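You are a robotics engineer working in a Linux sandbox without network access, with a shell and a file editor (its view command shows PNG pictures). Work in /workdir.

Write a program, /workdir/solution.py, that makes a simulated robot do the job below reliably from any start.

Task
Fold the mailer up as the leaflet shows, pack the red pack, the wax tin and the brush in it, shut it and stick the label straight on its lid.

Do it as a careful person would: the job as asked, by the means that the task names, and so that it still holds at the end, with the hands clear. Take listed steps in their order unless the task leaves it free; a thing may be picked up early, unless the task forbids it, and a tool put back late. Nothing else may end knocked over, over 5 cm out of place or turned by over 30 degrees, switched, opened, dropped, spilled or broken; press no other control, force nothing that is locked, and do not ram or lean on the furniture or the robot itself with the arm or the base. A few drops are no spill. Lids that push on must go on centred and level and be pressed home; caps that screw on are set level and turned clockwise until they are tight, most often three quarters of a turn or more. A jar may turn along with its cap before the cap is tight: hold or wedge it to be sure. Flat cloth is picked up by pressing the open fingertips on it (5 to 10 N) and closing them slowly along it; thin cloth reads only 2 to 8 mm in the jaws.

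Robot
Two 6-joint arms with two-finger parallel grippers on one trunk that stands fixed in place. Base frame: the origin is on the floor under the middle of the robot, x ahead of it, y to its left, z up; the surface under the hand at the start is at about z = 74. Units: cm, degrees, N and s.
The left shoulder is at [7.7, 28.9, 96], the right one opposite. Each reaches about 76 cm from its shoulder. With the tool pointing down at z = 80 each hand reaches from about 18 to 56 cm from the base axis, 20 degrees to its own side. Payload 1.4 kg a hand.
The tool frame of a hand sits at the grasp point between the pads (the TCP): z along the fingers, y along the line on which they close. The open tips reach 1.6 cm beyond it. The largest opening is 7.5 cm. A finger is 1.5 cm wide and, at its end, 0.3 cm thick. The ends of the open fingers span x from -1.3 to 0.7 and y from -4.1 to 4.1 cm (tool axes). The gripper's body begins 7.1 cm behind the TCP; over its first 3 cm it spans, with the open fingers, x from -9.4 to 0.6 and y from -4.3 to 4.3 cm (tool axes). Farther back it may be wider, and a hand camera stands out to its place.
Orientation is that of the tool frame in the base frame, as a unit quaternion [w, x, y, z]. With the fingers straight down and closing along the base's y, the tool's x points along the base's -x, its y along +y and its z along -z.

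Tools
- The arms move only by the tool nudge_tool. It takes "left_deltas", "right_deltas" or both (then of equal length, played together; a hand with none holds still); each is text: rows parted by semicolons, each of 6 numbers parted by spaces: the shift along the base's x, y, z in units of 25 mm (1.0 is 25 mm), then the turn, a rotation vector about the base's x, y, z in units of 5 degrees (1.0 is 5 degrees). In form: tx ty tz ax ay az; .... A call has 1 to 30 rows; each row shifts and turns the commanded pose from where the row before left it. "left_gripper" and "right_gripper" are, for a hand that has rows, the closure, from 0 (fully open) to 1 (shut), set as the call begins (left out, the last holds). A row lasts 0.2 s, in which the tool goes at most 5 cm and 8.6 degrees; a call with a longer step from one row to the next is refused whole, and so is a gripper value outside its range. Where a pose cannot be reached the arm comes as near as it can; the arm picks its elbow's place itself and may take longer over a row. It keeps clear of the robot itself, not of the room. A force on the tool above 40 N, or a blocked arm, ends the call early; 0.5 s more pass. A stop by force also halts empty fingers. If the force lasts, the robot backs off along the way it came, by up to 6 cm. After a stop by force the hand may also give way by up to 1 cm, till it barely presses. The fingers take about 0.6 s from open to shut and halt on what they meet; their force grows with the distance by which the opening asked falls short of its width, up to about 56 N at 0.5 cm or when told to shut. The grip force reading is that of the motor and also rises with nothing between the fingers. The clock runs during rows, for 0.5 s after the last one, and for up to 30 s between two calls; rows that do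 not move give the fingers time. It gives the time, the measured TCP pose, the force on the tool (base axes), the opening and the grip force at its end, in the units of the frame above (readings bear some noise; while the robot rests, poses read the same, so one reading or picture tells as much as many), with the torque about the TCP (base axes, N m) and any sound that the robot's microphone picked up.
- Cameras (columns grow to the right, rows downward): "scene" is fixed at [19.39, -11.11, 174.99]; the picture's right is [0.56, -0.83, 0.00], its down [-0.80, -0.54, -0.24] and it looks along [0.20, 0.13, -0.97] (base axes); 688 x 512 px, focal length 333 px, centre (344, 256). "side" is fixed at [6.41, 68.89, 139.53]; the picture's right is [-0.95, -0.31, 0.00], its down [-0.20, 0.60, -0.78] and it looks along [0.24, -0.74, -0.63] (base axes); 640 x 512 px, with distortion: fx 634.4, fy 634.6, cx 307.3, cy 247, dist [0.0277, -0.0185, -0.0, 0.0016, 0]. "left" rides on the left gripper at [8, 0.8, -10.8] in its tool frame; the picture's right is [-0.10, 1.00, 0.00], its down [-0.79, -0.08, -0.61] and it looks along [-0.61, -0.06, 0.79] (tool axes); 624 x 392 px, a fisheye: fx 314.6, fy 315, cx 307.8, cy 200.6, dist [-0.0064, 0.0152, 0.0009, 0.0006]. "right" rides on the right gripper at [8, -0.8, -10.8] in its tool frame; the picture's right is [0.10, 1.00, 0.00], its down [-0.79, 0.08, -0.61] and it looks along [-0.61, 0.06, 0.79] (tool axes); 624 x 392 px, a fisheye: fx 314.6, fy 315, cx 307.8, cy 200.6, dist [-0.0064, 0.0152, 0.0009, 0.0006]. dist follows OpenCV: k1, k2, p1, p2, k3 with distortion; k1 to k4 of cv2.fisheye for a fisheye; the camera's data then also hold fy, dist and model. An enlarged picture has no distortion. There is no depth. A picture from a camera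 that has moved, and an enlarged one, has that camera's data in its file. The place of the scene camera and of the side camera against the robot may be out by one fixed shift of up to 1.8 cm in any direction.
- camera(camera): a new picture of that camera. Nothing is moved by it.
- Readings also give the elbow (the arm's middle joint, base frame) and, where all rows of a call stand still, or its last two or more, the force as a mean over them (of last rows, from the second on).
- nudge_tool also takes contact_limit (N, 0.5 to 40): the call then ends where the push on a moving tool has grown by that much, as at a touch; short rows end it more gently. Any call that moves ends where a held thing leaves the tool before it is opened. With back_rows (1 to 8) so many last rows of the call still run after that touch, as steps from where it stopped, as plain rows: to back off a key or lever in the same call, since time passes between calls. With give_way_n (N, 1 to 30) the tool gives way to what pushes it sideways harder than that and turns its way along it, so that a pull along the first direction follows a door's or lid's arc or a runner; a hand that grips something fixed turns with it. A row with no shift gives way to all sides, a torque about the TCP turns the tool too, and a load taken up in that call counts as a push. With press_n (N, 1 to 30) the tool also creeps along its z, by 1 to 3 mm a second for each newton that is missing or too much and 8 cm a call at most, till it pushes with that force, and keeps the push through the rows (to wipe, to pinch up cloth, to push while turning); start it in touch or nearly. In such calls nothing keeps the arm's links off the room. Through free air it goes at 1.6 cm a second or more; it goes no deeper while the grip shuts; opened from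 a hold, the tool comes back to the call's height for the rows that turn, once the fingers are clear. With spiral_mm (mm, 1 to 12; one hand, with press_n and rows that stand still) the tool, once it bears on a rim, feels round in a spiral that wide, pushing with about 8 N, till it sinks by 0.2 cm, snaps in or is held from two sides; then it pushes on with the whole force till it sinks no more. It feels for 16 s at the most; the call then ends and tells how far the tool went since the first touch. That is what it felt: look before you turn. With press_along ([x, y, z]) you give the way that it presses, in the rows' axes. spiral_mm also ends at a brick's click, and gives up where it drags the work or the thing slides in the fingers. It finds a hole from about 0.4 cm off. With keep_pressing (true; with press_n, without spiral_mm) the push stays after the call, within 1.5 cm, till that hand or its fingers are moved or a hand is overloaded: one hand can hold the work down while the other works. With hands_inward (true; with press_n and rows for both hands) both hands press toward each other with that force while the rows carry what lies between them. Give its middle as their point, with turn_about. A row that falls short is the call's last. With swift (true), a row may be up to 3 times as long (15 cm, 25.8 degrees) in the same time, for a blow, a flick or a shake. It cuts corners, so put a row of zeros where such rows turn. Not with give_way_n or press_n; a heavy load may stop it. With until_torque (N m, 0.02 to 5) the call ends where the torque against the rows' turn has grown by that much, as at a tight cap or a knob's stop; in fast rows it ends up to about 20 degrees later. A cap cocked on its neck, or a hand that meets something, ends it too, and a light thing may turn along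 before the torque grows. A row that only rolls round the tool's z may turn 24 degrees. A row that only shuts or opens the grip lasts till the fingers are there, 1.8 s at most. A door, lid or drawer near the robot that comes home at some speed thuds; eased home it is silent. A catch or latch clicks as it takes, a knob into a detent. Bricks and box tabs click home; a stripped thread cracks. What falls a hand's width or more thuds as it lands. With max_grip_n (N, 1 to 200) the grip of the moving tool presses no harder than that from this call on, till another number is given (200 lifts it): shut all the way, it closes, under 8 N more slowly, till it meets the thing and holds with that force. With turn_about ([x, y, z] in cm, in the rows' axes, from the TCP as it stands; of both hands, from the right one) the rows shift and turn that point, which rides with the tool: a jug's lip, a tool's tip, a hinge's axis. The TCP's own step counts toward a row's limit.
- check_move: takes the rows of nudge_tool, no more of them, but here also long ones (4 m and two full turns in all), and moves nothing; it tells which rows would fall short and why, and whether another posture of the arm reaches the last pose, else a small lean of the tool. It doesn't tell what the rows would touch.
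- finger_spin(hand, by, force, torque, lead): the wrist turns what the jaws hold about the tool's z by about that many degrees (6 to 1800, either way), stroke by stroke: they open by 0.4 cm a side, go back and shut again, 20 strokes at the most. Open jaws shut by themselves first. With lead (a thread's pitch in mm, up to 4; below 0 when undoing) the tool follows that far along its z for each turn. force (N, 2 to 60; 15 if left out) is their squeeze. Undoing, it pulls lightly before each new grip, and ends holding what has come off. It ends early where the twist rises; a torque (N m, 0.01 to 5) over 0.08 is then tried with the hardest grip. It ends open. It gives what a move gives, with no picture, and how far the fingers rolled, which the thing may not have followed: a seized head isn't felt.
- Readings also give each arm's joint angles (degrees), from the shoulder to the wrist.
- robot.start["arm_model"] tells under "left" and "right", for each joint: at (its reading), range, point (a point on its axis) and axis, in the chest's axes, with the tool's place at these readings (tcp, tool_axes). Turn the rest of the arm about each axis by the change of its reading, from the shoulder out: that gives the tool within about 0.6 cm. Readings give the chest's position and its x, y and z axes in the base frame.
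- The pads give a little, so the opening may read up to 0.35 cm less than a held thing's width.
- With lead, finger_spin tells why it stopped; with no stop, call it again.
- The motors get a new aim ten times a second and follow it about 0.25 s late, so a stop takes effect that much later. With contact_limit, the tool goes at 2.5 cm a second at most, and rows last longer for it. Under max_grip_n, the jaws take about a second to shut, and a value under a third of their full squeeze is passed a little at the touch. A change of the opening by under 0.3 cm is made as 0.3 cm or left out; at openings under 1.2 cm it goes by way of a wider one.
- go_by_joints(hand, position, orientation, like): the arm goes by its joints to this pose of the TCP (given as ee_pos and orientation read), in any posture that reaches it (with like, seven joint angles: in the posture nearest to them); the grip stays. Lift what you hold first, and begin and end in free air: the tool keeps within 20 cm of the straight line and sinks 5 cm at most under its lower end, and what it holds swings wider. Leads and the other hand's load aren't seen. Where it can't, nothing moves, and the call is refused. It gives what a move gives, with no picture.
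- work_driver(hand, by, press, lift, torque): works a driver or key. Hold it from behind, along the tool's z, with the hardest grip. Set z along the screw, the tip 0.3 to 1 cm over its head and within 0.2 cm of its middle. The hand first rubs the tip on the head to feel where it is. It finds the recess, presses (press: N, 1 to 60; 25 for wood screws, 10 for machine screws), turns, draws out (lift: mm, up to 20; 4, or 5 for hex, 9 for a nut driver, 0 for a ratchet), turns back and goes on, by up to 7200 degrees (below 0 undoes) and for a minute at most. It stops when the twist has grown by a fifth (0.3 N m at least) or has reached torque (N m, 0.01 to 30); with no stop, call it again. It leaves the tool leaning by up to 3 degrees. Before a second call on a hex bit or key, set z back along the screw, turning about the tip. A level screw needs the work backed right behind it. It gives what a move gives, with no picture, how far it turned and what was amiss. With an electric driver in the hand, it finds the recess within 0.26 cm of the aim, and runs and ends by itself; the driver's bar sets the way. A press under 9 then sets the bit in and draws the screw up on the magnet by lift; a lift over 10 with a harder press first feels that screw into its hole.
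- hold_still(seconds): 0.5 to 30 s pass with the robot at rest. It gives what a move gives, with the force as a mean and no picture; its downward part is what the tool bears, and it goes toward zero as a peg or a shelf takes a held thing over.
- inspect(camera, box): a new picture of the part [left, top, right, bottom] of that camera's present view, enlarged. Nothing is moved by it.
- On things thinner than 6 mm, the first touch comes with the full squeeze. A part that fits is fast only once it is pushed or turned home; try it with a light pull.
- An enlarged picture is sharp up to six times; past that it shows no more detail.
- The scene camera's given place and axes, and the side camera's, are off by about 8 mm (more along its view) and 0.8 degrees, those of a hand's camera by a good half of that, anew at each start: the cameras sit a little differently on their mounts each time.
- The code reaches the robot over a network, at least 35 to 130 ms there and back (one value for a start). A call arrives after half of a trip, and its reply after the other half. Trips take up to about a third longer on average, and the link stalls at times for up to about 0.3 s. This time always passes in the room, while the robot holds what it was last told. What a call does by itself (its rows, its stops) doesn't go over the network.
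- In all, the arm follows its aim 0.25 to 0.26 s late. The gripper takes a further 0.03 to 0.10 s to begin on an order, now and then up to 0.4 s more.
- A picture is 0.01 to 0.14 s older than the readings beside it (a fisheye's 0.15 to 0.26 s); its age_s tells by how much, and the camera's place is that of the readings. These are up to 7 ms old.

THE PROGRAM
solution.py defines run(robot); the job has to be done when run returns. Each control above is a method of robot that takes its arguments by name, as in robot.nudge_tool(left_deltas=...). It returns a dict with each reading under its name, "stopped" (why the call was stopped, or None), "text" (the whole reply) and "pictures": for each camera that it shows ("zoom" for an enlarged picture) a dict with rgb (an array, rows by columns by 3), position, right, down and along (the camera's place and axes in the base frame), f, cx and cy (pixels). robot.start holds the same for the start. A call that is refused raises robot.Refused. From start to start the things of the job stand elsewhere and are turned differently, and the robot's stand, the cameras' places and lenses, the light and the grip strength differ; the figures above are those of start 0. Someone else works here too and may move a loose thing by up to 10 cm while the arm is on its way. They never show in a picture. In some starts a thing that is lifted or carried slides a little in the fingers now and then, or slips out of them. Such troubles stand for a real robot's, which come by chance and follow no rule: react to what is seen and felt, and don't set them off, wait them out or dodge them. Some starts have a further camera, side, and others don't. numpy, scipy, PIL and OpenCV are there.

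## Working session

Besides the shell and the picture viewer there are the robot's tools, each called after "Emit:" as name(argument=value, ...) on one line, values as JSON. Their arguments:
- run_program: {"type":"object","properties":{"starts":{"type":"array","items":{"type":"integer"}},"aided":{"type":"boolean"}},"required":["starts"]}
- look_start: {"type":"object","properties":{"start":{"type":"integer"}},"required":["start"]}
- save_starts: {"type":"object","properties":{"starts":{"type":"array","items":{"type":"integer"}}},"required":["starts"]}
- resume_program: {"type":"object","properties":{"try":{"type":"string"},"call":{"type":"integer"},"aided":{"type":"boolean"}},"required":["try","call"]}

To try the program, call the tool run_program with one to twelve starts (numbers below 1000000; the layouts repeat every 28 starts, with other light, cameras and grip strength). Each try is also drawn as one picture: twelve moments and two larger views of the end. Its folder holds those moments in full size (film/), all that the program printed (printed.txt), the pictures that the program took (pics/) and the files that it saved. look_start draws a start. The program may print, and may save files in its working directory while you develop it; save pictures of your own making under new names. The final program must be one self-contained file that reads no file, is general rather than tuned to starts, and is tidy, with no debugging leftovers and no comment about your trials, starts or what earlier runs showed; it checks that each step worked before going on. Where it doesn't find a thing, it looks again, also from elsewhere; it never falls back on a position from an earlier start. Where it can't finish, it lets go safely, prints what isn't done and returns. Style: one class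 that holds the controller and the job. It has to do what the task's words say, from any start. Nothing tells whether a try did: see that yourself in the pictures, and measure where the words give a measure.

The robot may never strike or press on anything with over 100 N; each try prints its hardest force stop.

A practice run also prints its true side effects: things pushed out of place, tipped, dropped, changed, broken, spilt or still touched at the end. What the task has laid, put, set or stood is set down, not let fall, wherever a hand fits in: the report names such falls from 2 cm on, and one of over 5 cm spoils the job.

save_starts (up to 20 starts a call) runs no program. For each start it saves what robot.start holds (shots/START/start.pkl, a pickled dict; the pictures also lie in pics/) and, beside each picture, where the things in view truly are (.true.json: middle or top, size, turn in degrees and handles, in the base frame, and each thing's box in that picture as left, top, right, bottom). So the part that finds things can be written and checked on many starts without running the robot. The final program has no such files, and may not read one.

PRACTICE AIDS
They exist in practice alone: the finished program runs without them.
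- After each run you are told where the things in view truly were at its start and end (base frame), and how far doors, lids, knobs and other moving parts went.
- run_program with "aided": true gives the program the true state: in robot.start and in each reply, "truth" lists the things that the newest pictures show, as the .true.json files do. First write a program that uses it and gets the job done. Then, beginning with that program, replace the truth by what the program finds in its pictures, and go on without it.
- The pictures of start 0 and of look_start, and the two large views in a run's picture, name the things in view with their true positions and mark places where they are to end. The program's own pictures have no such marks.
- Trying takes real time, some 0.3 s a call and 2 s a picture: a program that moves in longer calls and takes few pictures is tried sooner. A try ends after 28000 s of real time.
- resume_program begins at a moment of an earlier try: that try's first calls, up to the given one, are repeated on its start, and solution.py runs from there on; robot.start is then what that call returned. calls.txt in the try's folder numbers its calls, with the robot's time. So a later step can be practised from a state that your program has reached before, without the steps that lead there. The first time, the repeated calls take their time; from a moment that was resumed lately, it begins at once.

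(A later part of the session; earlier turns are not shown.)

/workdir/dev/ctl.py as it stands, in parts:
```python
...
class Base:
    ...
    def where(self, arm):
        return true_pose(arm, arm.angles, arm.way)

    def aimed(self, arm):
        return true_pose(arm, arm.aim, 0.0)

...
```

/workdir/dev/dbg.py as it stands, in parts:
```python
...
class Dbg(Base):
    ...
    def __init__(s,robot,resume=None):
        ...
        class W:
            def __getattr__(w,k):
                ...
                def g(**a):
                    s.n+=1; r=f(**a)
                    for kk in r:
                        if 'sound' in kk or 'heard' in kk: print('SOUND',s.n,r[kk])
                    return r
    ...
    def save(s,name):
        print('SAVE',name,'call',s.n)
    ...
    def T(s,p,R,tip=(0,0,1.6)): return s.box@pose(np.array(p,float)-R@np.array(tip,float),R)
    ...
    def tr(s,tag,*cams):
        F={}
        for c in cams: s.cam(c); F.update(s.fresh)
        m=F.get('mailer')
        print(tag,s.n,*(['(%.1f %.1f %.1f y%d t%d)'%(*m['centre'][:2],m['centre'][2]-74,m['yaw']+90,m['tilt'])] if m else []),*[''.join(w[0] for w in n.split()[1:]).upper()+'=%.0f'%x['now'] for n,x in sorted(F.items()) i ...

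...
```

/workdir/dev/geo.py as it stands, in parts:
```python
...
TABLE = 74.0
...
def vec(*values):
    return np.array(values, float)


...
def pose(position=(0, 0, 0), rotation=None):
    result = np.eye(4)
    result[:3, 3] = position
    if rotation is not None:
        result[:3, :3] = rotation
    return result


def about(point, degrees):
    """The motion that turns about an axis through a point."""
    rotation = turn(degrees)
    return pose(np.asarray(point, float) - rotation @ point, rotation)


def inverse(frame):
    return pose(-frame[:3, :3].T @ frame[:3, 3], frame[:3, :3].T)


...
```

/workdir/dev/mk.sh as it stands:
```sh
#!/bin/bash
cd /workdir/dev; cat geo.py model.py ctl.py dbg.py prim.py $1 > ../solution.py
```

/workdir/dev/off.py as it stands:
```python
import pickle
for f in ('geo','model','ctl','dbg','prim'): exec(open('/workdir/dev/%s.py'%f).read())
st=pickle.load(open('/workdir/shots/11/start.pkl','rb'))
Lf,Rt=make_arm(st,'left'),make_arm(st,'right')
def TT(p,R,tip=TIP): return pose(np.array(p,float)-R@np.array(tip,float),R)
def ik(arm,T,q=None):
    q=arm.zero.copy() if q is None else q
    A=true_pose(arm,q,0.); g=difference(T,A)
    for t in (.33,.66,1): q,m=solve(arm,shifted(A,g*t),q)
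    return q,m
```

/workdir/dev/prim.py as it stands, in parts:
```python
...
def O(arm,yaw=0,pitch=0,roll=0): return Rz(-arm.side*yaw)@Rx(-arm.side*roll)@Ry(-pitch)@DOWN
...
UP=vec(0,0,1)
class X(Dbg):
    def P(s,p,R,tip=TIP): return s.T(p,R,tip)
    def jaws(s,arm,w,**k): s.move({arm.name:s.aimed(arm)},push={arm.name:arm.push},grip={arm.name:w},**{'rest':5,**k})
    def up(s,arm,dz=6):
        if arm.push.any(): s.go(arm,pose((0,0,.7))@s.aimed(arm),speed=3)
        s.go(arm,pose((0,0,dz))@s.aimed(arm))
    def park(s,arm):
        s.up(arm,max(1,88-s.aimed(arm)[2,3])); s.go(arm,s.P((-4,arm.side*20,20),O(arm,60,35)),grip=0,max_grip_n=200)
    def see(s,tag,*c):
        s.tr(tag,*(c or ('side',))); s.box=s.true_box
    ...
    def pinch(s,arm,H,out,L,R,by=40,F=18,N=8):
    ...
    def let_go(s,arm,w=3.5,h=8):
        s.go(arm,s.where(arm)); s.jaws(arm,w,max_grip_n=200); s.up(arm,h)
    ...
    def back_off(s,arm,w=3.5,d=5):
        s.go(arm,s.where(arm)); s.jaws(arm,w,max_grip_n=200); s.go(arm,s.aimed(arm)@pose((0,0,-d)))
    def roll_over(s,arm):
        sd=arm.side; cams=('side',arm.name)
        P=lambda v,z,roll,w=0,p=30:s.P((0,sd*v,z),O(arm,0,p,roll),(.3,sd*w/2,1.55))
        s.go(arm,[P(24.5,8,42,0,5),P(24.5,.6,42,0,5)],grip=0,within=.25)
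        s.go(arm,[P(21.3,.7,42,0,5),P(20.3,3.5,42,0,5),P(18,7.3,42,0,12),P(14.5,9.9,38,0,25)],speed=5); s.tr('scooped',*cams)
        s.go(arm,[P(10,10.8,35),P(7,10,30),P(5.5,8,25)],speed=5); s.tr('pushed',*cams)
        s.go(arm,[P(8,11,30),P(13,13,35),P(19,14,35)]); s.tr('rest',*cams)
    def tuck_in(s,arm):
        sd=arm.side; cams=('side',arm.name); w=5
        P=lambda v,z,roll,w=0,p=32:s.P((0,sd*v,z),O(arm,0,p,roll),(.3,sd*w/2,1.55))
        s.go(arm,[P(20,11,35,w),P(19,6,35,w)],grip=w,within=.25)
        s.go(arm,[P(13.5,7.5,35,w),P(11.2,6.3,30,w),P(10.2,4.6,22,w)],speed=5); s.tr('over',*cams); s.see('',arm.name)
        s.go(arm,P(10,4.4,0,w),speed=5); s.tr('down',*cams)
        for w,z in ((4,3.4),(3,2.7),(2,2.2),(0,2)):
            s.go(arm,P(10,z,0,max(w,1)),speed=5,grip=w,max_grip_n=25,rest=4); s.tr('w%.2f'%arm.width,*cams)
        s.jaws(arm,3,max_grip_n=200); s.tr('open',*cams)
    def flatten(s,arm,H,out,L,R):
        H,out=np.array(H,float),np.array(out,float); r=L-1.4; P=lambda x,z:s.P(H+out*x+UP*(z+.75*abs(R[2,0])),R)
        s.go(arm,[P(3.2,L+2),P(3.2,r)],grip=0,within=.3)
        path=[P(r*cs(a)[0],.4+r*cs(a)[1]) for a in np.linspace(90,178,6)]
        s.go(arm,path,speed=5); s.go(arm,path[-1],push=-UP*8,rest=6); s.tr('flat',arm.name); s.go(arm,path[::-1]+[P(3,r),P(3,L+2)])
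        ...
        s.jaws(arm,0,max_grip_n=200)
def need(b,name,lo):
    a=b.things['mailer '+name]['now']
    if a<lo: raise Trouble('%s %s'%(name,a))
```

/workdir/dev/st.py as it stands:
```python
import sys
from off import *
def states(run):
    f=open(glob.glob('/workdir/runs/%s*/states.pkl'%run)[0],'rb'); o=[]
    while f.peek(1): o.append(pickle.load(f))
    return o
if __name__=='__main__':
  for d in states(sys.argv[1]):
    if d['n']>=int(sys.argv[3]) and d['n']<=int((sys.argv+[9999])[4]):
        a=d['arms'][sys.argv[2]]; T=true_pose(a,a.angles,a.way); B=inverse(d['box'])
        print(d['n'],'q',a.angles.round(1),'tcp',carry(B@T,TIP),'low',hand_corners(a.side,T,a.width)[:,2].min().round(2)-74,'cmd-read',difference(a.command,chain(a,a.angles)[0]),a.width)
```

Emit:
resume_program(try="057_start11", call=317, aided=true)

```text
start 11: the program ran to its end; ended at 545 s after 21 calls; force stops 0; side effects: so mailer left front ear is still touched; so mailer left back ear is still touched; picture: runs/058_start11/film.png
truly, at the start (base frame, cm): mailer middle [40.7, 4.3, 74.1], turned -89.0 degrees; red pack middle [36.5, -25.7, 74.8], turned -16.0 degrees; mailer inside top [41.1, 4.3, 74.3], turned -89.0 degrees; wax tin middle [55.3, -17.1, 74.8], turned 142.0 degrees; brush middle [45.2, -26.0, 74.9], turned 73.0 degrees; label middle [39.4, 39.2, 81.5], turned -87.0 degrees; mailer right inner wall middle [40.9, -15.6, 74.1], turned to 0.0 degrees (shut 90.0, open 0.0); mailer left front ear middle [31.9, 16.2, 74.1], turned to -0.0 degrees (shut 90.0, open 0.0); mailer front wall middle [31.9, 4.2, 74.1], turned to 0.0 degrees (shut 90.0, open 0.0); mailer right wall top middle [40.8, -12.2, 74.1], turned to 0.0 degrees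 (shut 90.0, open 0.0); mailer right outer wall middle [40.8, -8.7, 74.1], turned to -0.0 degrees (shut 90.0, open 0.0); mailer right front ear middle [32.1, -7.8, 74.1], turned to -0.0 degrees (shut 90.0, open 0.0); mailer left outer wall middle [40.5, 17.3, 74.1], turned to -0.0 degrees (shut 90.0, open 0.0); mailer left wall top middle [40.5, 20.8, 74.1], turned to 0.0 degrees (shut 90.0, open 0.0); mailer left inner wall middle [40.5, 24.2, 74.1], turned to 0.0 degrees (shut 90.0, open 0.0); mailer right back ear middle [49.5, -7.6, 74.1], turned to 0.0 degrees (shut 90.0, open 0.0)
truly, at the end (base frame, cm): mailer middle [37.2, 5.9, 74.1], turned -93.0 degrees; red pack middle [36.5, -25.7, 74.8], turned -16.0 degrees; mailer inside top [37.6, 5.9, 74.3], turned -93.0 degrees; wax tin middle [55.3, -17.1, 74.8], turned 142.0 degrees; brush middle [45.2, -26.0, 74.9], turned 73.0 degrees; label middle [39.4, 39.2, 81.5], turned -87.0 degrees; mailer right inner wall middle [36.7, -3.2, 77.5], turned to 103.4 degrees (shut 90.0, open 0.0); mailer right outer wall middle [36.7, -3.9, 77.3], turned to 89.7 degrees (shut 90.0, open 0.0); mailer right wall top middle [36.7, -3.6, 80.5], turned to 75.7 degrees (shut 90.0, open 0.0); mailer right front ear middle [33.4, -3.5, 77.3], turned to 89.5 degrees (shut 90.0, open 0.0); mailer left front ear middle [34.4, 15.5, 77.3], turned to 91.1 degrees (shut 90.0, open 0.0); mailer left back ear middle [41.0, 15.2, 77.3], turned to 91.0 degrees (shut 90.0, open 0.0); mailer left outer wall middle [37.8, 18.9, 74.2], turned to 0.1 degrees (shut 90.0, open 0.0); mailer left wall top middle [38.0, 22.4, 74.2], turned to 0.1 degrees (shut 90.0, open 0.0); mailer front wall middle [31.4, 6.2, 77.3], turned to 87.8 degrees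 (shut 90.0, open 0.0); mailer right lid wing middle [43.2, -5.4, 85.9], turned to -0.0 degrees (shut 90.0, open 0.0)
truly, parts that move: mailer right inner wall turns from 90 (shut) to 0 (open) degrees: 0 at the start, 0 to 107.1 on the way, 103.4 at the end; mailer left front ear turns from 90 (shut) to 0 (open) degrees: -0 at the start, -0 to 91.1 on the way, 91.1 at the end; mailer front wall turns from 90 (shut) to 0 (open) degrees: 0 at the start, 0 to 87.8 on the way, 87.8 at the end; mailer right wall top turns from 90 (shut) to 0 (open) degrees: 0 at the start, 0 to 97.8 on the way, 75.7 at the end; mailer right outer wall turns from 90 (shut) to 0 (open) degrees: -0 at the start, -0 to 90.5 on the way, 89.7 at the end; mailer right front ear turns from 90 (shut) to 0 (open) degrees: -0 at the start, -0 to 93.5 on the way, 89.5 at the end; mailer left outer wall turns from 90 (shut) to 0 (open) degrees: -0 at the start, -0 to 0.1 on the way, 0.1 at the end; mailer left wall top turns from 90 (shut) to 0 (open) degrees: 0 at the start, 0 to 0.1 on the way, 0.1 at the end
 318 (37.1 5.9 0.1 y-3 t0) LBE=91 LFE=91 RBE=91 RFE=92 RIW=72 ROW=90 RWT=91
r4 w1.62 320 (37.1 5.9 0.1 y-3 t0) RBE=89 RFE=89 RIW=84 RWT=83
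r8 w1.37 322 (37.1 5.9 0.1 y-3 t0) RIW=97 RWT=75
r12 w1.41 324 (37.1 5.9 0.1 y-3 t0) RIW=102 RWT=72
r16 w1.62 326 (37.1 5.9 0.1 y-3 t0) RIW=105 RWT=64
r8 w1.26 328 (37.1 5.9 0.1 y-3 t0) RIW=101 RWT=72
r0 w0.90 330 (37.1 5.9 0.1 y-3 t0) RIW=107
r-5 w0.99 332 (37.1 5.9 0.1 y-3 t0) RIW=102 RWT=78
full 0.85 335 (37.2 5.9 0.1 y-3 t0) RIW=106 RWT=74
open 338 (37.2 5.9 0.1 y-3 t0) FW=88 RIW=104 RWT=76
```

```bash
cd /workdir/dev; python3 - <<'E'
s=open('prim.py').read()
a=s.index("        for w,z in ((4,3.4),(3,2.7),(2,2.2),(0,2)):"); e=s.index("    def flatten")
s=s[:a]+'''        for w,z in ((4,3.4),(3,2.7),(2,2.2),(0,2)):
            s.go(arm,P(10,z,0,max(w,1)),speed=5,grip=w,max_grip_n=25,rest=4)
        s.tr('w%.2f'%arm.width,*cams)
        for r in (12,-6,0):
            s.go(arm,P(10,2,r,1),speed=3,rest=4); s.tr('r%d w%.2f'%(r,arm.width),arm.name)
        s.jaws(arm,4,max_grip_n=200); s.tr('open',*cams)
'''+s[e:]
open('prim.py','w').write(s)
s=open('dbg.py').read()
s=s.replace('''                    for kk in r:
                        if 'sound' in kk or 'heard' in kk: print('SOUND',s.n,r[kk])''','''                    for l in r['text'].split('\\n'):
                        if re.search('sound|heard|click|thud|micro|crack',l): print('SOUND',s.n,l[:100])''')
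open('dbg.py','w').write(s)
E
cat > e1.py <<'E'
def go(robot):
    b=X(robot,('058',338)); L,R=b.left,b.right; b.see('','right'); cams=('right',); sd=-1
    b.back_off(L); b.up(L,5); b.see('free','left','side','right')
    G=lambda:b.P((0,-9.5,2.6),O(R,0,30))
    b.go(R,G(),within=.2); b.jaws(R,0); b.box=pose((37,-4,TABLE)); b.go(R,G(),speed=5,push=-UP*2); b.go(R,G(),push=-UP*8)
    b.go(L,b.P((-2,20,12),O(L,0,20))); b.see('','left','side')
    for i in range(3):
        ok=b.pinch(L,(0,16.8,0),(0,1,0),6.0,O(L,0,20),by=45); b.see('inner','left')
        if ok: break
    b.roll_over(L); b.see('','left'); b.save('creased'); b.tuck_in(L); b.save('latched')
    b.up(L,8); b.let_go(R); b.park(L); b.park(R); b.see('free','side','left','right','scene'); b.save('free')
E
./mk.sh e1.py
```

```text
(no output)
```

Emit:
resume_program(try="058_start11", call=338, aided=true)

```text
start 11: the program ran to its end; ended at 599 s after 35 calls; force stops 1, the hardest at 40 N; side effects: so mailer right side is still touched; so mailer right inner is still touched; picture: runs/059_start11/film.png
truly, at the start (base frame, cm): mailer middle [40.7, 4.3, 74.1], turned -89.0 degrees; red pack middle [36.5, -25.7, 74.8], turned -16.0 degrees; mailer inside top [41.1, 4.3, 74.3], turned -89.0 degrees; wax tin middle [55.3, -17.1, 74.8], turned 142.0 degrees; brush middle [45.2, -26.0, 74.9], turned 73.0 degrees; label middle [39.4, 39.2, 81.5], turned -87.0 degrees; mailer right inner wall middle [40.9, -15.6, 74.1], turned to 0.0 degrees (shut 90.0, open 0.0); mailer left front ear middle [31.9, 16.2, 74.1], turned to -0.0 degrees (shut 90.0, open 0.0); mailer front wall middle [31.9, 4.2, 74.1], turned to 0.0 degrees (shut 90.0, open 0.0); mailer right wall top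 middle [40.8, -12.2, 74.1], turned to 0.0 degrees (shut 90.0, open 0.0); mailer right outer wall middle [40.8, -8.7, 74.1], turned to -0.0 degrees (shut 90.0, open 0.0); mailer right front ear middle [32.1, -7.8, 74.1], turned to -0.0 degrees (shut 90.0, open 0.0); mailer left outer wall middle [40.5, 17.3, 74.1], turned to -0.0 degrees (shut 90.0, open 0.0); mailer left wall top middle [40.5, 20.8, 74.1], turned to 0.0 degrees (shut 90.0, open 0.0); mailer left inner wall middle [40.5, 24.2, 74.1], turned to 0.0 degrees (shut 90.0, open 0.0); mailer right back ear middle [49.5, -7.6, 74.1], turned to 0.0 degrees (shut 90.0, open 0.0)
truly, at the end (base frame, cm): mailer middle [36.8, -4.2, 74.2], turned -91.0 degrees; red pack middle [36.5, -25.7, 74.8], turned -16.0 degrees; mailer inside top [37.2, -4.2, 74.3], turned -91.0 degrees; wax tin middle [55.3, -17.1, 74.8], turned 142.0 degrees; brush middle [45.2, -26.0, 74.9], turned 73.0 degrees; label middle [39.4, 39.2, 81.5], turned -87.0 degrees; mailer right inner wall middle [36.6, -13.4, 77.5], turned to 104.3 degrees (shut 90.0, open 0.0); mailer right outer wall middle [36.6, -14.1, 77.3], turned to 89.7 degrees (shut 90.0, open 0.0); mailer left inner wall middle [37.1, 15.7, 74.2], turned to 1.6 degrees (shut 90.0, open 0.0); mailer right front ear middle [33.1, -13.7, 77.4], turned to 89.5 degrees (shut 90.0, open 0.0); mailer right wall top middle [36.6, -13.7, 80.5], turned to 76.0 degrees (shut 90.0, open 0.0); mailer left wall top middle [37.0, 12.3, 74.2], turned to -0.3 degrees (shut 90.0, open 0.0); mailer right back ear middle [40.2, -13.8, 77.5], turned to 89.5 degrees (shut 90.0, open 0.0); mailer left outer wall middle [37.0, 8.8, 74.2], turned to -0.3 degrees (shut 90.0, open 0.0); mailer front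 wall middle [30.7, -4.1, 77.3], turned to 83.1 degrees (shut 90.0, open 0.0); mailer left front ear middle [33.4, 5.3, 77.5], turned to 91.3 degrees (shut 90.0, open 0.0)
truly, parts that move: mailer right inner wall turns from 90 (shut) to 0 (open) degrees: 0 at the start, 0 to 107.1 on the way, 104.3 at the end; mailer left front ear turns from 90 (shut) to 0 (open) degrees: -0 at the start, -0 to 91.3 on the way, 91.3 at the end; mailer front wall turns from 90 (shut) to 0 (open) degrees: 0 at the start, 0 to 87.8 on the way, 83.1 at the end; mailer right wall top turns from 90 (shut) to 0 (open) degrees: 0 at the start, 0 to 91.3 on the way, 76 at the end; mailer right outer wall turns from 90 (shut) to 0 (open) degrees: -0 at the start, -0 to 90.4 on the way, 89.7 at the end; mailer right front ear turns from 90 (shut) to 0 (open) degrees: -0 at the start, -0 to 91.6 on the way, 89.5 at the end; mailer left outer wall turns from 90 (shut) to 0 (open) degrees: -0 at the start, -3.9 to 0.1 on the way, -0.3 at the end; mailer left wall top turns from 90 (shut) to 0 (open) degrees: 0 at the start, -0.3 to 1 on the way, -0.3 at the end
 339 (37.2 5.9 0.1 y-3 t0) FW=88 LBE=91 LFE=91 RBE=90 RFE=90 RIW=103 ROW=90 RWT=76
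TIGHT 339
TIGHT 341
free 346 (37.7 5.7 0.1 y-3 t0) FW=83
 354 (36.7 -3.8 0.2 y0 t0) BW=83
pinch zo -0.11 zi 0.15 w5.87 w4.31 363 (36.7 -3.9 0.3 y0 t1) LBE=93 LIW=3 LOW=-4
inner 368 (36.8 -4.2 0.2 y-1 t0) LOW=-0
TROUBLE Trouble('stopped in row 4 (left hand): the force on the tool passed its limit at 40 N (the readings are from after the stop); the commanded pose is now the measured one') [('go', 562), ('pinch', 444), ('go', 462)] ok=b.pinch(L,(0,16.8,0),(0,1,0),6.0,O(L,0,20),by=45); b.see('inner','left')
```

```bash
cd /workdir/dev; python3 st.py 059 left 350; python3 st.py 059 right 350 352; grep -i -m3 "click\|sound" -r ../runs/058_start11/*.txt
```

```text
350 q [ 33.    0.5 140.    6.9 108.7  26.4] tcp [-1.23 19.32 10.24] low 9.760000000000005 cmd-read [-0.11 -0.21  0.66 -0.78 -1.75 -0.1 ] 3.51
351 q [ 33.    0.5 140.    6.9 108.7  26.4] tcp [-1.23 19.32 10.24] low 9.760000000000005 cmd-read [-0.11 -0.21  0.66 -0.78 -1.75 -0.1 ] 3.51
352 q [ 27.    9.1 119.5  35.7  99.5  27.4] tcp [-1.57 19.96 11.89] low 11.61 cmd-read [-0.45 -0.06 -0.11 -1.2   0.51  0.62] 3.51
355 q [ 21.2  25.4 127.8   8.1  91.6  23.8] tcp [ 0.96 20.04  1.31] low 0.6400000000000006 cmd-read [-0.9   0.12 -0.72 -1.06  0.13 -0.26] 7.5
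356 q [ 21.2  25.3 129.7   6.   91.1  23.8] tcp [ 0.4  20.11  0.79] low 0.09000000000000341 cmd-read [-0.13 -0.17  0.59 -1.78 -1.96 -0.34] 7.5
357 q [ 21.3  24.4 129.9   5.6  91.1  23.8] tcp [ 0.75 19.95  1.31] low 0.5600000000000023 cmd-read [-0.2  -0.13  0.57 -1.64 -1.67 -0.35] 7.5
358 q [ 21.3  25.8 129.8   5.7  91.3  23.9] tcp [ 0.35 20.14  0.6 ] low -0.09999999999999432 cmd-read [-2.57  0.91 -2.19  0.76  3.61 -0.32] 7.48
359 q [ 25.1  28.7 124.1  11.5  99.7  26.6] tcp [ 1.3  20.14  0.52] low 0.18999999999999773 cmd-read [-2.17  0.4  -1.41  1.67  2.89 -1.19] 7.48
360 q [ 23.5  27.8 126.8   8.2  96.4  25.2] tcp [ 0.87 20.14  0.23] low -0.14000000000000057 cmd-read [-4.72  1.8  -2.47  2.2   7.81 -1.11] 7.48
361 q [ 23.4  27.7 127.1   7.7  95.7  24.8] tcp [ 0.82 20.    0.21] low -0.1700000000000017 cmd-read [-4.68  1.93 -2.45  2.85  7.79 -0.69] 5.87
362 q [ 41.1  50.6  90.   54.4 129.8  46.3] tcp [ 0.89 18.42  1.58] low -0.09999999999999432 cmd-read [-1.57 -1.84 -4.96 -4.5   1.16 -1.37] 4.31
364 q [ 41.1  50.5  89.5  57.8 132.2  48.3] tcp [ 0.78 19.33  2.59] low -0.1599999999999966 cmd-read [-1.49 -2.68 -5.93 -7.41  1.97 -2.27] 7.31
365 q [ 41.   49.9  89.5  58.1 135.8  44.7] tcp [ 1.55 20.12  3.66] low 0.6599999999999966 cmd-read [-0.4  -1.62  0.35 -2.25 -0.96 -3.29] 7.48
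366 q [ 41.8  48.6  89.2  60.7 135.9  43.4] tcp [ 1.09 20.    4.92] low 1.8900000000000006 cmd-read [ 0.04 -1.41  1.09 -3.43 -2.38 -1.65] 7.49
367 q [ 24.9  19.5 120.7  23.5  98.9  25.5] tcp [ 1.24 19.85  6.31] low 6.010000000000005 cmd-read [-0.47  0.    0.45 -1.71 -1.45 -0.7 ] 7.5
369 q [ 21.4  26.5 126.1   8.8  91.3  23.3] tcp [ 1.05 20.09  1.27] low 0.5900000000000034 cmd-read [-0.99  0.08 -0.69 -0.97  0.06 -0.59] 7.5
370 q [ 21.7  26.4 127.9   7.   91.3  23.3] tcp [ 0.52 20.3   0.76] low 0.09000000000000341 cmd-read [-0.4  -0.39  0.55 -1.77 -2.04 -1.01] 7.5
371 q [ 21.8  25.4 128.5   6.2  91.4  23.4] tcp [ 0.73 20.22  1.21] low 0.4899999999999949 cmd-read [-0.45 -0.48  0.57 -1.73 -1.89 -1.23] 7.5
372 q [ 21.9  25.2 128.4   6.1  91.   23.2] tcp [ 0.8  19.98  1.35] low 0.5999999999999943 cmd-read [-0.54 -0.47  0.55 -1.8  -1.64 -1.11] 7.5
373 q [ 21.9  26.4 128.5   6.1  91.2  23.1] tcp [ 0.43 20.19  0.7 ] low 0.0 cmd-read [-0.    0.   -0.    0.01 -0.   -0.02] 7.49
350 q [ 33.1  19.7 135.3  -1.7 104.4  30.4] tcp [-0.25 -9.23  2.47] low 2.0999999999999943 cmd-read [-0.29 -0.54  0.13 -0.02  0.37  0.65] 0.85
351 q [ 33.1  19.8 135.3  -1.5 104.1  29.9] tcp [-0.38 -9.27  2.39] low 2.019999999999996 cmd-read [-2.18 -1.55 -1.21 -2.05  4.54  0.39] 0.85
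352 q [ 33.   19.7 135.3  -1.6 104.   29.7] tcp [-0.35 -9.26  2.4 ] low 2.030000000000001 cmd-read [-2.21 -1.56 -1.22 -2.07  4.6   0.29] 0.85
```

```bash
cd /workdir/dev; cat > e1.py <<'E'
def go(robot):
    b=X(robot,('059',354)); L,R=b.left,b.right; b.see('','right'); cams=('right',); sd=-1
    G=lambda:b.P((0,-9.5,2.6),O(R,0,30))
    b.go(R,b.where(R)); b.jaws(R,4); b.see('','left')
    for i in range(3):
        ok=b.pinch(L,(0,16.8,0),(0,1,0),6.0,O(L,0,10),by=45); b.see('inner','left')
        if ok: break
    b.go(R,G()); b.jaws(R,0); b.go(R,G(),push=-UP*8)
    b.roll_over(L); b.see('','left'); b.save('creased'); b.tuck_in(L); b.save('latched')
    b.up(L,8); b.let_go(R); b.park(L); b.park(R); b.see('free','side','left','right','scene'); b.save('free')
E
./mk.sh e1.py
```

```text
(no output)
```

Emit:
resume_program(try="059_start11", call=354, aided=true)

```text
start 11: the program ran to its end; ended at 588 s after 12 calls; force stops 0; side effects: so mailer right side is still touched; so mailer left inner is still touched; so mailer right dust is still touched; so mailer left dust is still touched; picture: runs/060_start11/film.png
truly, at the start (base frame, cm): mailer middle [40.7, 4.3, 74.1], turned -89.0 degrees; red pack middle [36.5, -25.7, 74.8], turned -16.0 degrees; mailer inside top [41.1, 4.3, 74.3], turned -89.0 degrees; wax tin middle [55.3, -17.1, 74.8], turned 142.0 degrees; brush middle [45.2, -26.0, 74.9], turned 73.0 degrees; label middle [39.4, 39.2, 81.5], turned -87.0 degrees; mailer right inner wall middle [40.9, -15.6, 74.1], turned to 0.0 degrees (shut 90.0, open 0.0); mailer left front ear middle [31.9, 16.2, 74.1], turned to -0.0 degrees (shut 90.0, open 0.0); mailer front wall middle [31.9, 4.2, 74.1], turned to 0.0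 degrees (shut 90.0, open 0.0); mailer right wall top middle [40.8, -12.2, 74.1], turned to 0.0 degrees (shut 90.0, open 0.0); mailer right outer wall middle [40.8, -8.7, 74.1], turned to -0.0 degrees (shut 90.0, open 0.0); mailer right front ear middle [32.1, -7.8, 74.1], turned to -0.0 degrees (shut 90.0, open 0.0); mailer left outer wall middle [40.5, 17.3, 74.1], turned to -0.0 degrees (shut 90.0, open 0.0); mailer left wall top middle [40.5, 20.8, 74.1], turned to 0.0 degrees (shut 90.0, open 0.0); mailer left inner wall middle [40.5, 24.2, 74.1], turned to 0.0 degrees (shut 90.0, open 0.0); mailer right back ear middle [49.5, -7.6, 74.1], turned to 0.0 degrees (shut 90.0, open 0.0)
truly, at the end (base frame, cm): mailer middle [36.0, -6.9, 74.2], turned -113.0 degrees; red pack middle [36.5, -25.7, 74.8], turned -16.0 degrees; mailer inside top [36.3, -7.0, 74.3], turned -113.0 degrees; wax tin middle [55.3, -17.1, 74.8], turned 142.0 degrees; brush middle [45.2, -26.0, 74.9], turned 73.0 degrees; label middle [39.4, 39.2, 81.5], turned -87.0 degrees; mailer right inner wall middle [32.4, -15.3, 77.5], turned to 103.4 degrees (shut 90.0, open 0.0); mailer right outer wall middle [32.2, -15.9, 77.3], turned to 90.1 degrees (shut 90.0, open 0.0); mailer right back ear middle [35.6, -17.0, 77.5], turned to 90.5 degrees (shut 90.0, open 0.0); mailer left inner wall middle [43.7, 11.5, 74.2], turned to 0.8 degrees (shut 90.0, open 0.0); mailer left wall top middle [42.3, 8.3, 74.2], turned to -0.2 degrees (shut 90.0, open 0.0); mailer right wall top middle [32.3, -15.6, 80.6], turned to 75.7 degrees (shut 90.0, open 0.0); mailer right front ear middle [29.0, -14.2, 77.5], turned to 90.4 degrees (shut 90.0, open 0.0); mailer left outer wall middle [41.0, 5.1, 74.2],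 turned to -0.0 degrees (shut 90.0, open 0.0); mailer left front ear middle [36.4, 3.2, 77.5], turned to 91.3 degrees (shut 90.0, open 0.0); mailer left back ear middle [42.9, 0.5, 77.5], turned to 91.0 degrees (shut 90.0, open 0.0)
truly, parts that move: mailer right inner wall turns from 90 (shut) to 0 (open) degrees: 0 at the start, 0 to 104 on the way, 103.4 at the end; mailer left front ear turns from 90 (shut) to 0 (open) degrees: -0 at the start, -0 to 91.3 on the way, 91.3 at the end; mailer front wall turns from 90 (shut) to 0 (open) degrees: 0 at the start, 0 to 87.8 on the way, 82.9 at the end; mailer right wall top turns from 90 (shut) to 0 (open) degrees: 0 at the start, 0 to 76.9 on the way, 75.7 at the end; mailer right outer wall turns from 90 (shut) to 0 (open) degrees: -0 at the start, -0 to 90.1 on the way, 90.1 at the end; mailer right front ear turns from 90 (shut) to 0 (open) degrees: -0 at the start, -0 to 90.5 on the way, 90.4 at the end; mailer left outer wall turns from 90 (shut) to 0 (open) degrees: -0 at the start, -0 to 0.1 on the way, -0 at the end; mailer left wall top turns from 90 (shut) to 0 (open) degrees: 0 at the start, -0.2 to 0.1 on the way, -0.2 at the end
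 355 (36.7 -3.8 0.2 y0 t0) BW=83 FW=83 LFE=91 RFE=90 RIW=104 ROW=90 RWT=76
 358 (36.6 -3.8 0.2 y0 t0) RBE=90
TROUBLE Trouble('stopped in row 7 (left hand): the arm was blocked (forearm on something outside); the commanded pose is now the measured one') [('go', 560), ('pinch', 450), ('go', 462)] ok=b.pinch(L,(0,16.8,0),(0,1,0),6.0,O(L,0,10),by=45); b.see('inner','left')
```

```bash
cd /workdir/dev; sed -i 's/ok=b.pinch(L,(0,16.8,0),(0,1,0),6.0,O(L,0,10),by=45)/ok=b.pinch(L,(-1,16.8,0),(0,1,0),6.0,O(L,0,25),by=40)/' e1.py; ./mk.sh e1.py
```

```text
(no output)
```

Emit:
resume_program(try="059_start11", call=354, aided=true)

```text
start 11: the program ran to its end; ended at 716 s after 98 calls; force stops 0; side effects: none; picture: runs/061_start11/film.png
truly, at the start (base frame, cm): mailer middle [40.7, 4.3, 74.1], turned -89.0 degrees; red pack middle [36.5, -25.7, 74.8], turned -16.0 degrees; mailer inside top [41.1, 4.3, 74.3], turned -89.0 degrees; wax tin middle [55.3, -17.1, 74.8], turned 142.0 degrees; brush middle [45.2, -26.0, 74.9], turned 73.0 degrees; label middle [39.4, 39.2, 81.5], turned -87.0 degrees; mailer right inner wall middle [40.9, -15.6, 74.1], turned to 0.0 degrees (shut 90.0, open 0.0); mailer left front ear middle [31.9, 16.2, 74.1], turned to -0.0 degrees (shut 90.0, open 0.0); mailer front wall middle [31.9, 4.2, 74.1], turned to 0.0 degrees (shut 90.0, open 0.0); mailer right wall top middle [40.8, -12.2, 74.1], turned to 0.0 degrees (shut 90.0, open 0.0); mailer right outer wall middle [40.8, -8.7, 74.1], turned to -0.0 degrees (shut 90.0, open 0.0); mailer right front ear middle [32.1, -7.8, 74.1], turned to -0.0 degrees (shut 90.0, open 0.0); mailer left outer wall middle [40.5, 17.3, 74.1], turned to -0.0 degrees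 (shut 90.0, open 0.0); mailer left wall top middle [40.5, 20.8, 74.1], turned to 0.0 degrees (shut 90.0, open 0.0); mailer left inner wall middle [40.5, 24.2, 74.1], turned to 0.0 degrees (shut 90.0, open 0.0); mailer right back ear middle [49.5, -7.6, 74.1], turned to 0.0 degrees (shut 90.0, open 0.0)
truly, at the end (base frame, cm): mailer middle [38.7, -3.8, 74.2], turned -85.0 degrees; red pack middle [36.5, -25.7, 74.8], turned -16.0 degrees; mailer inside top [39.1, -3.7, 74.3], turned -85.0 degrees; wax tin middle [55.3, -17.1, 74.8], turned 142.0 degrees; brush middle [45.2, -26.0, 74.9], turned 73.0 degrees; label middle [39.4, 39.2, 81.5], turned -87.0 degrees; mailer left lid wing middle [45.0, 7.8, 85.9], turned to 0.3 degrees (shut 90.0, open 0.0); mailer right lid wing middle [46.7, -14.2, 85.9], turned to -0.0 degrees (shut 90.0, open 0.0); mailer right wall top middle [39.5, -13.3, 80.5], turned to 76.1 degrees (shut 90.0, open 0.0); mailer right front ear middle [36.0, -13.5, 77.4], turned to 89.5 degrees (shut 90.0, open 0.0); mailer left front ear middle [34.5, 5.4, 77.4], turned to 91.3 degrees (shut 90.0, open 0.0); mailer right outer wall middle [39.5, -13.6, 77.3], turned to 89.7 degrees (shut 90.0, open 0.0); mailer right inner wall middle [39.5, -12.9, 77.5], turned to 103.0 degrees (shut 90.0, open 0.0); mailer left inner wall middle [37.2, 16.1, 74.2], turned to 0.3 degrees (shut 90.0, open 0.0); mailer left wall top middle [37.4, 12.7, 74.2], turned to 0.3 degrees (shut 90.0, open 0.0); mailer right back ear middle [43.0, -13.0, 77.5], turned to 89.5 degrees (shut 90.0, open 0.0)
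truly, parts that move: mailer right inner wall turns from 90 (shut) to 0 (open) degrees: 0 at the start, 0 to 104.1 on the way, 103 at the end; mailer left front ear turns from 90 (shut) to 0 (open) degrees: -0 at the start, -0 to 100.6 on the way, 91.3 at the end; mailer front wall turns from 90 (shut) to 0 (open) degrees: 0 at the start, 0 to 83 on the way, 83 at the end; mailer right wall top turns from 90 (shut) to 0 (open) degrees: 0 at the start, 0 to 77.4 on the way, 76.1 at the end; mailer right outer wall turns from 90 (shut) to 0 (open) degrees: -0 at the start, -0 to 90.3 on the way, 89.7 at the end; mailer right front ear turns from 90 (shut) to 0 (open) degrees: -0 at the start, -0 to 89.9 on the way, 89.5 at the end; mailer left outer wall turns from 90 (shut) to 0 (open) degrees: -0 at the start, -0 to -0 on the way, -0 at the end; mailer left wall top turns from 90 (shut) to 0 (open) degrees: 0 at the start, 0 to 0.3 on the way, 0.3 at the end
 355 (36.7 -3.8 0.2 y0 t0) BW=83 FW=83 RBE=90 RFE=90 RIW=104 ROW=90 RWT=76
 358 (36.7 -3.8 0.2 y0 t0)
pinch zo -0.11 zi 0.15 w7.27 w4.47 367 (36.7 -3.7 0.1 y0 t0) LBE=91 LFE=91
inner 372 (37.1 -4.1 0.1 y1 t0)
pinch zo -0.12 zi 0.12 w6.59 w4.40 381 (37.4 -3.7 0.2 y2 t0) LBE=98 LFE=95
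inner 386 (37.8 -4.1 0.1 y3 t0)
pinch zo -0.11 zi 0.13 w6.61 w4.82 395 (38.1 -3.7 0.2 y4 t0)
inner 400 (38.5 -4.0 0.1 y5 t0)
scooped 409 (38.5 -3.9 0.1 y5 t0)
pushed 412 (38.5 -3.9 0.1 y5 t0)
rest 415 (38.5 -3.9 0.1 y5 t0)
 416 (38.5 -3.9 0.1 y5 t0)
SAVE creased call 416
TIGHT 416
TIGHT 418
over 421 (38.5 -3.9 0.1 y5 t0)
 422 (38.5 -3.9 0.1 y5 t0)
down 425 (38.5 -3.9 0.1 y5 t0)
w0.24 431 (38.5 -3.9 0.1 y5 t0) LBE=90 LFE=90
r12 w0.63 433 (38.5 -3.7 0.1 y5 t0) LBE=86 LFE=86
r-6 w0.35 435 (38.6 -3.7 0.4 y4 t2) LBE=94 LFE=94
r0 w0.25 437 (38.6 -3.7 0.2 y4 t0) LBE=91 LFE=91
open 440 (38.6 -3.7 0.2 y4 t0)
SAVE latched call 440
free 452 (38.7 -3.8 0.2 y5 t0)
SAVE free call 452
```

```bash
cd /workdir/dev; python3 - <<'E'
s=open('prim.py').read()
a=s.index("        s.go(arm,[P(24.5,8,42,0,5)"); e=s.index("        s.go(arm,[P(10,10.8,35)")
s=s[:a]+'''        o=s.left if sd<0 else s.right; G=s.aimed(o)
        s.go(arm,[P(24.5,8,42,0,10),P(24.5,1.2,42,0,10)],grip=0,within=.25)
        s.go(o,s.box@about(vec(0,-sd*10,0),(sd*9,0,0))@inverse(s.box)@G,speed=3); s.tr('tilted',*cams); print(s.things['mailer %s inner wall'%arm.name]['centre'])
        s.go(arm,[P(20.5,1.4,42,0,10),P(20.3,3.5,42,0,10)],speed=5); s.tr('under',*cams)
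        s.go(o,G,push=-UP*8)
        s.go(arm,[P(18,7.3,42,0,12),P(14.5,9.9,38,0,25)],speed=5); s.tr('scooped',*cams)
'''+s[e:]
open('prim.py','w').write(s)
E
cat > e1.py <<'E'
def go(robot):
    b=X(robot,('059',354)); L,R=b.left,b.right; b.see('','right'); cams=('right',); sd=-1
    b.roll_over(L); b.see('','left'); b.save('creased'); b.tuck_in(L); b.save('latched')
    b.up(L,8); b.let_go(R); b.park(L); b.park(R); b.see('free','side','left','right','scene'); b.save('free')
E
./mk.sh e1.py
```

```text
(no output)
```

Emit:
resume_program(try="059_start11", call=354, aided=true)

```text
start 11: the program ran to its end; ended at 629 s after 57 calls; force stops 0; side effects: so mailer right dust is still touched; so mailer left inner is still touched; picture: runs/062_start11/film.png
truly, at the start (base frame, cm): mailer middle [40.7, 4.3, 74.1], turned -89.0 degrees; red pack middle [36.5, -25.7, 74.8], turned -16.0 degrees; mailer inside top [41.1, 4.3, 74.3], turned -89.0 degrees; wax tin middle [55.3, -17.1, 74.8], turned 142.0 degrees; brush middle [45.2, -26.0, 74.9], turned 73.0 degrees; label middle [39.4, 39.2, 81.5], turned -87.0 degrees; mailer right inner wall middle [40.9, -15.6, 74.1], turned to 0.0 degrees (shut 90.0, open 0.0); mailer left front ear middle [31.9, 16.2, 74.1], turned to -0.0 degrees (shut 90.0, open 0.0); mailer front wall middle [31.9, 4.2, 74.1], turned to 0.0 degrees (shut 90.0, open 0.0); mailer right wall top middle [40.8, -12.2, 74.1], turned to 0.0 degrees (shut 90.0, open 0.0); mailer right outer wall middle [40.8, -8.7, 74.1], turned to -0.0 degrees (shut 90.0, open 0.0); mailer right front ear middle [32.1, -7.8, 74.1], turned to -0.0 degrees (shut 90.0, open 0.0); mailer left outer wall middle [40.5, 17.3, 74.1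], turned to -0.0 degrees (shut 90.0, open 0.0); mailer left wall top middle [40.5, 20.8, 74.1], turned to 0.0 degrees (shut 90.0, open 0.0); mailer left inner wall middle [40.5, 24.2, 74.1], turned to 0.0 degrees (shut 90.0, open 0.0); mailer right back ear middle [49.5, -7.6, 74.1], turned to 0.0 degrees (shut 90.0, open 0.0)
truly, at the end (base frame, cm): mailer middle [28.9, 8.4, 76.5], turned -147.0 degrees; red pack middle [36.5, -25.7, 74.8], turned -16.0 degrees; mailer inside top [29.0, 8.1, 76.7], turned -147.0 degrees; wax tin middle [55.3, -17.1, 74.8], turned 142.0 degrees; brush middle [45.2, -26.0, 74.9], turned 73.0 degrees; label middle [39.4, 39.2, 81.5], turned -87.0 degrees; mailer left inner wall middle [36.2, 14.8, 90.9], turned to -4.4 degrees (shut 90.0, open 0.0); mailer left wall top middle [36.4, 14.4, 87.5], turned to 10.7 degrees (shut 90.0, open 0.0); mailer left outer wall middle [36.3, 13.8, 84.0], turned to 56.0 degrees (shut 90.0, open 0.0); mailer left lid wing middle [35.6, 5.8, 92.8], turned to 0.3 degrees (shut 90.0, open 0.0); mailer left front ear middle [32.6, 15.7, 83.2], turned to 93.4 degrees (shut 90.0, open 0.0); mailer left back ear middle [35.9, 9.4, 84.0], turned to 98.8 degrees (shut 90.0, open 0.0); mailer lid middle [27.4, 0.4, 87.8], turned to -4.8 degrees (shut 90.0, open 0.0); mailer front wall middle [24.5, 13.2, 78.5], turned to 82.9 degrees (shut 90.0, open 0.0); mailer back wall middle [30.4, 2.8, 80.1], turned to 82.3 degrees (shut 90.0, open 0.0); mailer tuck flap middle [24.7, -2.2, 95.2], turned to -1.0 degrees (shut 90.0, open 0.0)
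truly, parts that move: mailer right inner wall turns from 90 (shut) to 0 (open) degrees: 0 at the start, 0 to 104 on the way, 103.1 at the end; mailer left front ear turns from 90 (shut) to 0 (open) degrees: -0 at the start, -0 to 132.3 on the way, 93.4 at the end; mailer front wall turns from 90 (shut) to 0 (open) degrees: 0 at the start, 0 to 83 on the way, 82.9 at the end; mailer right wall top turns from 90 (shut) to 0 (open) degrees: 0 at the start, 0 to 77.3 on the way, 76 at the end; mailer right outer wall turns from 90 (shut) to 0 (open) degrees: -0 at the start, -0 to 90.4 on the way, 89.7 at the end; mailer right front ear turns from 90 (shut) to 0 (open) degrees: -0 at the start, -0 to 90 on the way, 89.5 at the end; mailer left outer wall turns from 90 (shut) to 0 (open) degrees: -0 at the start, -0 to 93.7 on the way, 56 at the end; mailer left wall top turns from 90 (shut) to 0 (open) degrees: 0 at the start, -2.8 to 55.6 on the way, 10.7 at the end
 355 (36.7 -3.8 0.2 y0 t0) BW=83 FW=83 RBE=90 RFE=90 RIW=104 ROW=90 RWT=76
tilted 359 (36.8 -4.3 1.6 y-1 t8)
[37.0, 15.4, 78.5]
under 362 (37.0 -4.5 1.6 y-1 t8) LIW=2 LOW=4 LWT=2
scooped 366 (37.0 -4.3 0.2 y-1 t0) LFE=91 LIW=6 LOW=56 LWT=7
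pushed 369 (37.0 -4.3 0.1 y-1 t0) LBE=105 LFE=106 LIW=12 LOW=92 LWT=56
rest 372 (37.0 -4.3 0.1 y-1 t0) LIW=1 LWT=26
 373 (37.0 -4.3 0.1 y-1 t0)
SAVE creased call 373
TIGHT 373
over 379 (37.6 -4.6 0.1 y-4 t0) LIW=-4 LWT=30
 380 (37.6 -4.6 0.1 y-4 t0)
down 383 (37.7 -4.6 0.1 y-4 t0) LIW=-1 LWT=50
w0.25 390 (38.6 -5.3 0.2 y-8 t0) LBE=110 LFE=110 LIW=-15 LWT=13
r12 w0.25 392 (38.7 -5.4 0.2 y-8 t0) LBE=131 LFE=132 LOW=94 LWT=-2
r-6 w0.29 394 (38.9 -5.9 0.2 y-8 t0) LBE=126 LFE=127 LIW=-14 LWT=16
r0 w0.27 396 (39.0 -5.8 0.2 y-8 t0) LBE=112 LFE=112 LWT=10
open 399 (39.0 -5.9 0.2 y-8 t0) LBE=99 LFE=94 LIW=2 LOW=49 LWT=44
SAVE latched call 399
free 411 (28.9 8.4 2.5 y-57 t28) LIW=-4 LOW=56 LWT=11 L=-5
SAVE free call 411
```

```bash
cd /workdir/dev; cat > e1.py <<'E'
def go(robot):
    b=s=X(robot,('062',366)); L,R=b.left,b.right; b.see('','left'); cams=('left',); sd=1; arm=L
    P=lambda v,z,roll,w=0,p=30:s.P((0,sd*v,z),O(arm,0,p,roll),(.3,sd*w/2,1.55))
    s.go(arm,[P(10,10.8,35),P(7.5,10,25),P(6.3,8,5)],speed=5); s.tr('pushed',*cams)
    s.go(arm,P(6.3,7.7,0,-5),grip=5,speed=3); s.tr('opened',*cams)
    s.go(arm,P(6.3,6.2,0,-5),speed=4); s.tr('down',*cams)
    for w,z in ((4.4,5.2),(4.4,4),(3.6,3.1),(2.8,2.5),(2,2.1),(0,2)):
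        s.go(arm,P(10,z,0,max(w,1)),speed=5,grip=w,max_grip_n=25,rest=3); s.tr('w%.2f'%arm.width,*cams)
    for r in (12,-6,0):
        s.go(arm,P(10,2,r,1),speed=3,rest=4); s.tr('r%d w%.2f'%(r,arm.width),arm.name)
    s.jaws(arm,4,max_grip_n=200); s.tr('open',*cams); b.save('latched')
    b.up(L,8); b.let_go(R); b.see('free','side','left','right','scene'); b.save('free')
E
./mk.sh e1.py
```

```text
(no output)
```

Emit:
resume_program(try="062_start11", call=366, aided=true)

```text
start 11: the program ran to its end; ended at 613 s after 35 calls; force stops 0; side effects: so mailer left inner is still touched; picture: runs/063_start11/film.png
truly, at the start (base frame, cm): mailer middle [40.7, 4.3, 74.1], turned -89.0 degrees; red pack middle [36.5, -25.7, 74.8], turned -16.0 degrees; mailer inside top [41.1, 4.3, 74.3], turned -89.0 degrees; wax tin middle [55.3, -17.1, 74.8], turned 142.0 degrees; brush middle [45.2, -26.0, 74.9], turned 73.0 degrees; label middle [39.4, 39.2, 81.5], turned -87.0 degrees; mailer right inner wall middle [40.9, -15.6, 74.1], turned to 0.0 degrees (shut 90.0, open 0.0); mailer left front ear middle [31.9, 16.2, 74.1], turned to -0.0 degrees (shut 90.0, open 0.0); mailer front wall middle [31.9, 4.2, 74.1], turned to 0.0 degrees (shut 90.0, open 0.0); mailer right wall top middle [40.8, -12.2, 74.1], turned to 0.0 degrees (shut 90.0, open 0.0); mailer right outer wall middle [40.8, -8.7, 74.1], turned to -0.0 degrees (shut 90.0, open 0.0); mailer right front ear middle [32.1, -7.8, 74.1], turned to -0.0 degrees (shut 90.0, open 0.0); mailer left outer wall middle [40.5, 17.3, 74.1], turned to -0.0 degrees (shut 90.0, open 0.0); mailer left wall top middle [40.5, 20.8, 74.1], turned to 0.0 degrees (shut 90.0, open 0.0);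 mailer left inner wall middle [40.5, 24.2, 74.1], turned to 0.0 degrees (shut 90.0, open 0.0); mailer right back ear middle [49.5, -7.6, 74.1], turned to 0.0 degrees (shut 90.0, open 0.0)
truly, at the end (base frame, cm): mailer middle [38.3, -5.0, 74.1], turned -95.0 degrees; red pack middle [36.5, -25.7, 74.8], turned -16.0 degrees; mailer inside top [38.7, -5.0, 74.3], turned -95.0 degrees; wax tin middle [55.3, -17.1, 74.8], turned 142.0 degrees; brush middle [45.2, -26.0, 74.9], turned 73.0 degrees; label middle [39.4, 39.2, 81.5], turned -87.0 degrees; mailer left inner wall middle [39.0, 4.2, 82.6], turned to 3.3 degrees (shut 90.0, open 0.0); mailer right wall top middle [37.4, -14.5, 80.5], turned to 77.2 degrees (shut 90.0, open 0.0); mailer left wall top middle [39.3, 6.7, 80.3], turned to 65.5 degrees (shut 90.0, open 0.0); mailer right lid wing middle [44.4, -16.6, 85.9], turned to -0.0 degrees (shut 90.0, open 0.0); mailer left front ear middle [35.5, 4.6, 77.4], turned to 92.5 degrees (shut 90.0, open 0.0); mailer right inner wall middle [37.5, -14.1, 77.5], turned to 102.0 degrees (shut 90.0, open 0.0); mailer right outer wall middle [37.4, -14.8, 77.3], turned to 89.6 degrees (shut 90.0, open 0.0); mailer left outer wall middle [39.2, 5.9, 77.1], turned to 69.7 degrees (shut 90.0, open 0.0); mailer right front ear middle [33.9, -14.2, 77.4], turned to 89.5 degrees (shut 90.0, open 0.0); mailer left lid wing middle [46.3, 5.4, 85.9], turned to 0.3 degrees (shut 90.0, open 0.0)
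truly, parts that move: mailer right inner wall turns from 90 (shut) to 0 (open) degrees: 0 at the start, 0 to 104 on the way, 102 at the end; mailer left front ear turns from 90 (shut) to 0 (open) degrees: -0 at the start, -0 to 104.4 on the way, 92.5 at the end; mailer front wall turns from 90 (shut) to 0 (open) degrees: 0 at the start, 0 to 83 on the way, 83 at the end; mailer right wall top turns from 90 (shut) to 0 (open) degrees: 0 at the start, 0 to 77.7 on the way, 77.2 at the end; mailer right outer wall turns from 90 (shut) to 0 (open) degrees: -0 at the start, -0 to 90.4 on the way, 89.6 at the end; mailer right front ear turns from 90 (shut) to 0 (open) degrees: -0 at the start, -0 to 90 on the way, 89.5 at the end; mailer left outer wall turns from 90 (shut) to 0 (open) degrees: -0 at the start, -0 to 91.8 on the way, 69.7 at the end; mailer left wall top turns from 90 (shut) to 0 (open) degrees: 0 at the start, 0 to 93.5 on the way, 65.5 at the end
 367 (37.0 -4.3 0.2 y-1 t0) LFE=91 LIW=6 LOW=56 LWT=7 RBE=90 RFE=90 RIW=104 ROW=90 RWT=77
pushed 369 (37.1 -4.3 0.1 y-1 t0) LBE=104 LFE=104 LIW=11 LOW=92 LWT=54
opened 371 (37.1 -4.3 0.1 y-1 t0) LBE=99 LFE=94 LOW=84 LWT=69
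down 373 (37.1 -4.3 0.1 y-1 t0) LOW=80 LWT=88
w4.37 375 (37.1 -4.3 0.1 y-1 t0) LBE=101 LFE=101 LIW=6 LOW=92 LWT=84
w4.37 377 (37.1 -4.3 0.1 y-1 t0)
w3.60 379 (37.1 -4.3 0.1 y-1 t0)
w2.86 381 (37.4 -4.3 0.1 y-2 t0)
w2.07 383 (37.5 -4.4 0.1 y-3 t0)
w0.00 385 (37.6 -4.5 0.1 y-4 t0) LIW=3 LWT=85
r12 w0.00 387 (37.6 -4.5 0.1 y-4 t0)
r-6 w0.00 389 (38.7 -5.3 0.1 y-7 t0) LFE=103
r0 w0.00 391 (38.7 -5.3 0.1 y-7 t0)
open 393 (38.7 -5.3 0.1 y-7 t0) LBE=99 LFE=95 LOW=79 LWT=94
SAVE latched call 393
free 401 (38.3 -5.0 0.1 y-5 t0) LFE=92 LOW=70 LWT=66 RIW=102
SAVE free call 401
```

```bash
cd /workdir/dev; python3 - <<'E'
s=open('prim.py').read()
s=s.replace("def need(",'''    def urge(s,arm,T,most=16,**k):
        F=-arm.push[2]
        for _ in range(6):
            s.go(arm,T,push=-UP*F,speed=4,**k); short=s.where(arm)[2,3]-T[2,3]
            if abs(short)<.35 or (F>=most and short>0) or (F<=0 and short<0): break
            F=np.clip(F+np.clip(3*short,-5,3),0,most)
        return 'F%.0f e%.1f'%(F,short)
def need(''')
open('prim.py','w').write(s)
E
cat > e1.py <<'E'
def go(robot):
    b=s=X(robot,('062',366)); L,R=b.left,b.right; b.see('','left'); cams=('left',); sd=1; arm=L
    P=lambda v,z,roll,w=0,p=30:s.P((0,sd*v,z),O(arm,0,p,roll),(.3,sd*w/2,1.55))
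    s.go(arm,[P(10,11.6,35),P(7,10.8,25),P(5,8.5,5)],speed=5); s.tr('pushed',*cams)
    s.go(arm,P(4.7,7.7,0,-5.6),grip=5.6,speed=3); s.tr('opened',*cams)
    for w,z in ((5.5,6.2),(5.3,5.2),(4.8,4),(3.9,3.1),(2.9,2.4),(2,2.1),(0,2)):
        o=s.urge(arm,P(10,z,0,max(w,1)),grip=w,max_grip_n=25); s.tr(o+' w%.2f'%arm.width,*cams)
    for r in (12,-6,0):
        s.go(arm,P(10,2,r,1),speed=3,rest=4); s.tr('r%d w%.2f'%(r,arm.width),arm.name)
    s.jaws(arm,4,max_grip_n=200); s.tr('open',*cams); b.save('latched')
    b.up(L,8); b.let_go(R); b.see('free','side','left','right','scene'); b.save('free')
E
./mk.sh e1.py
```

```text
(no output)
```

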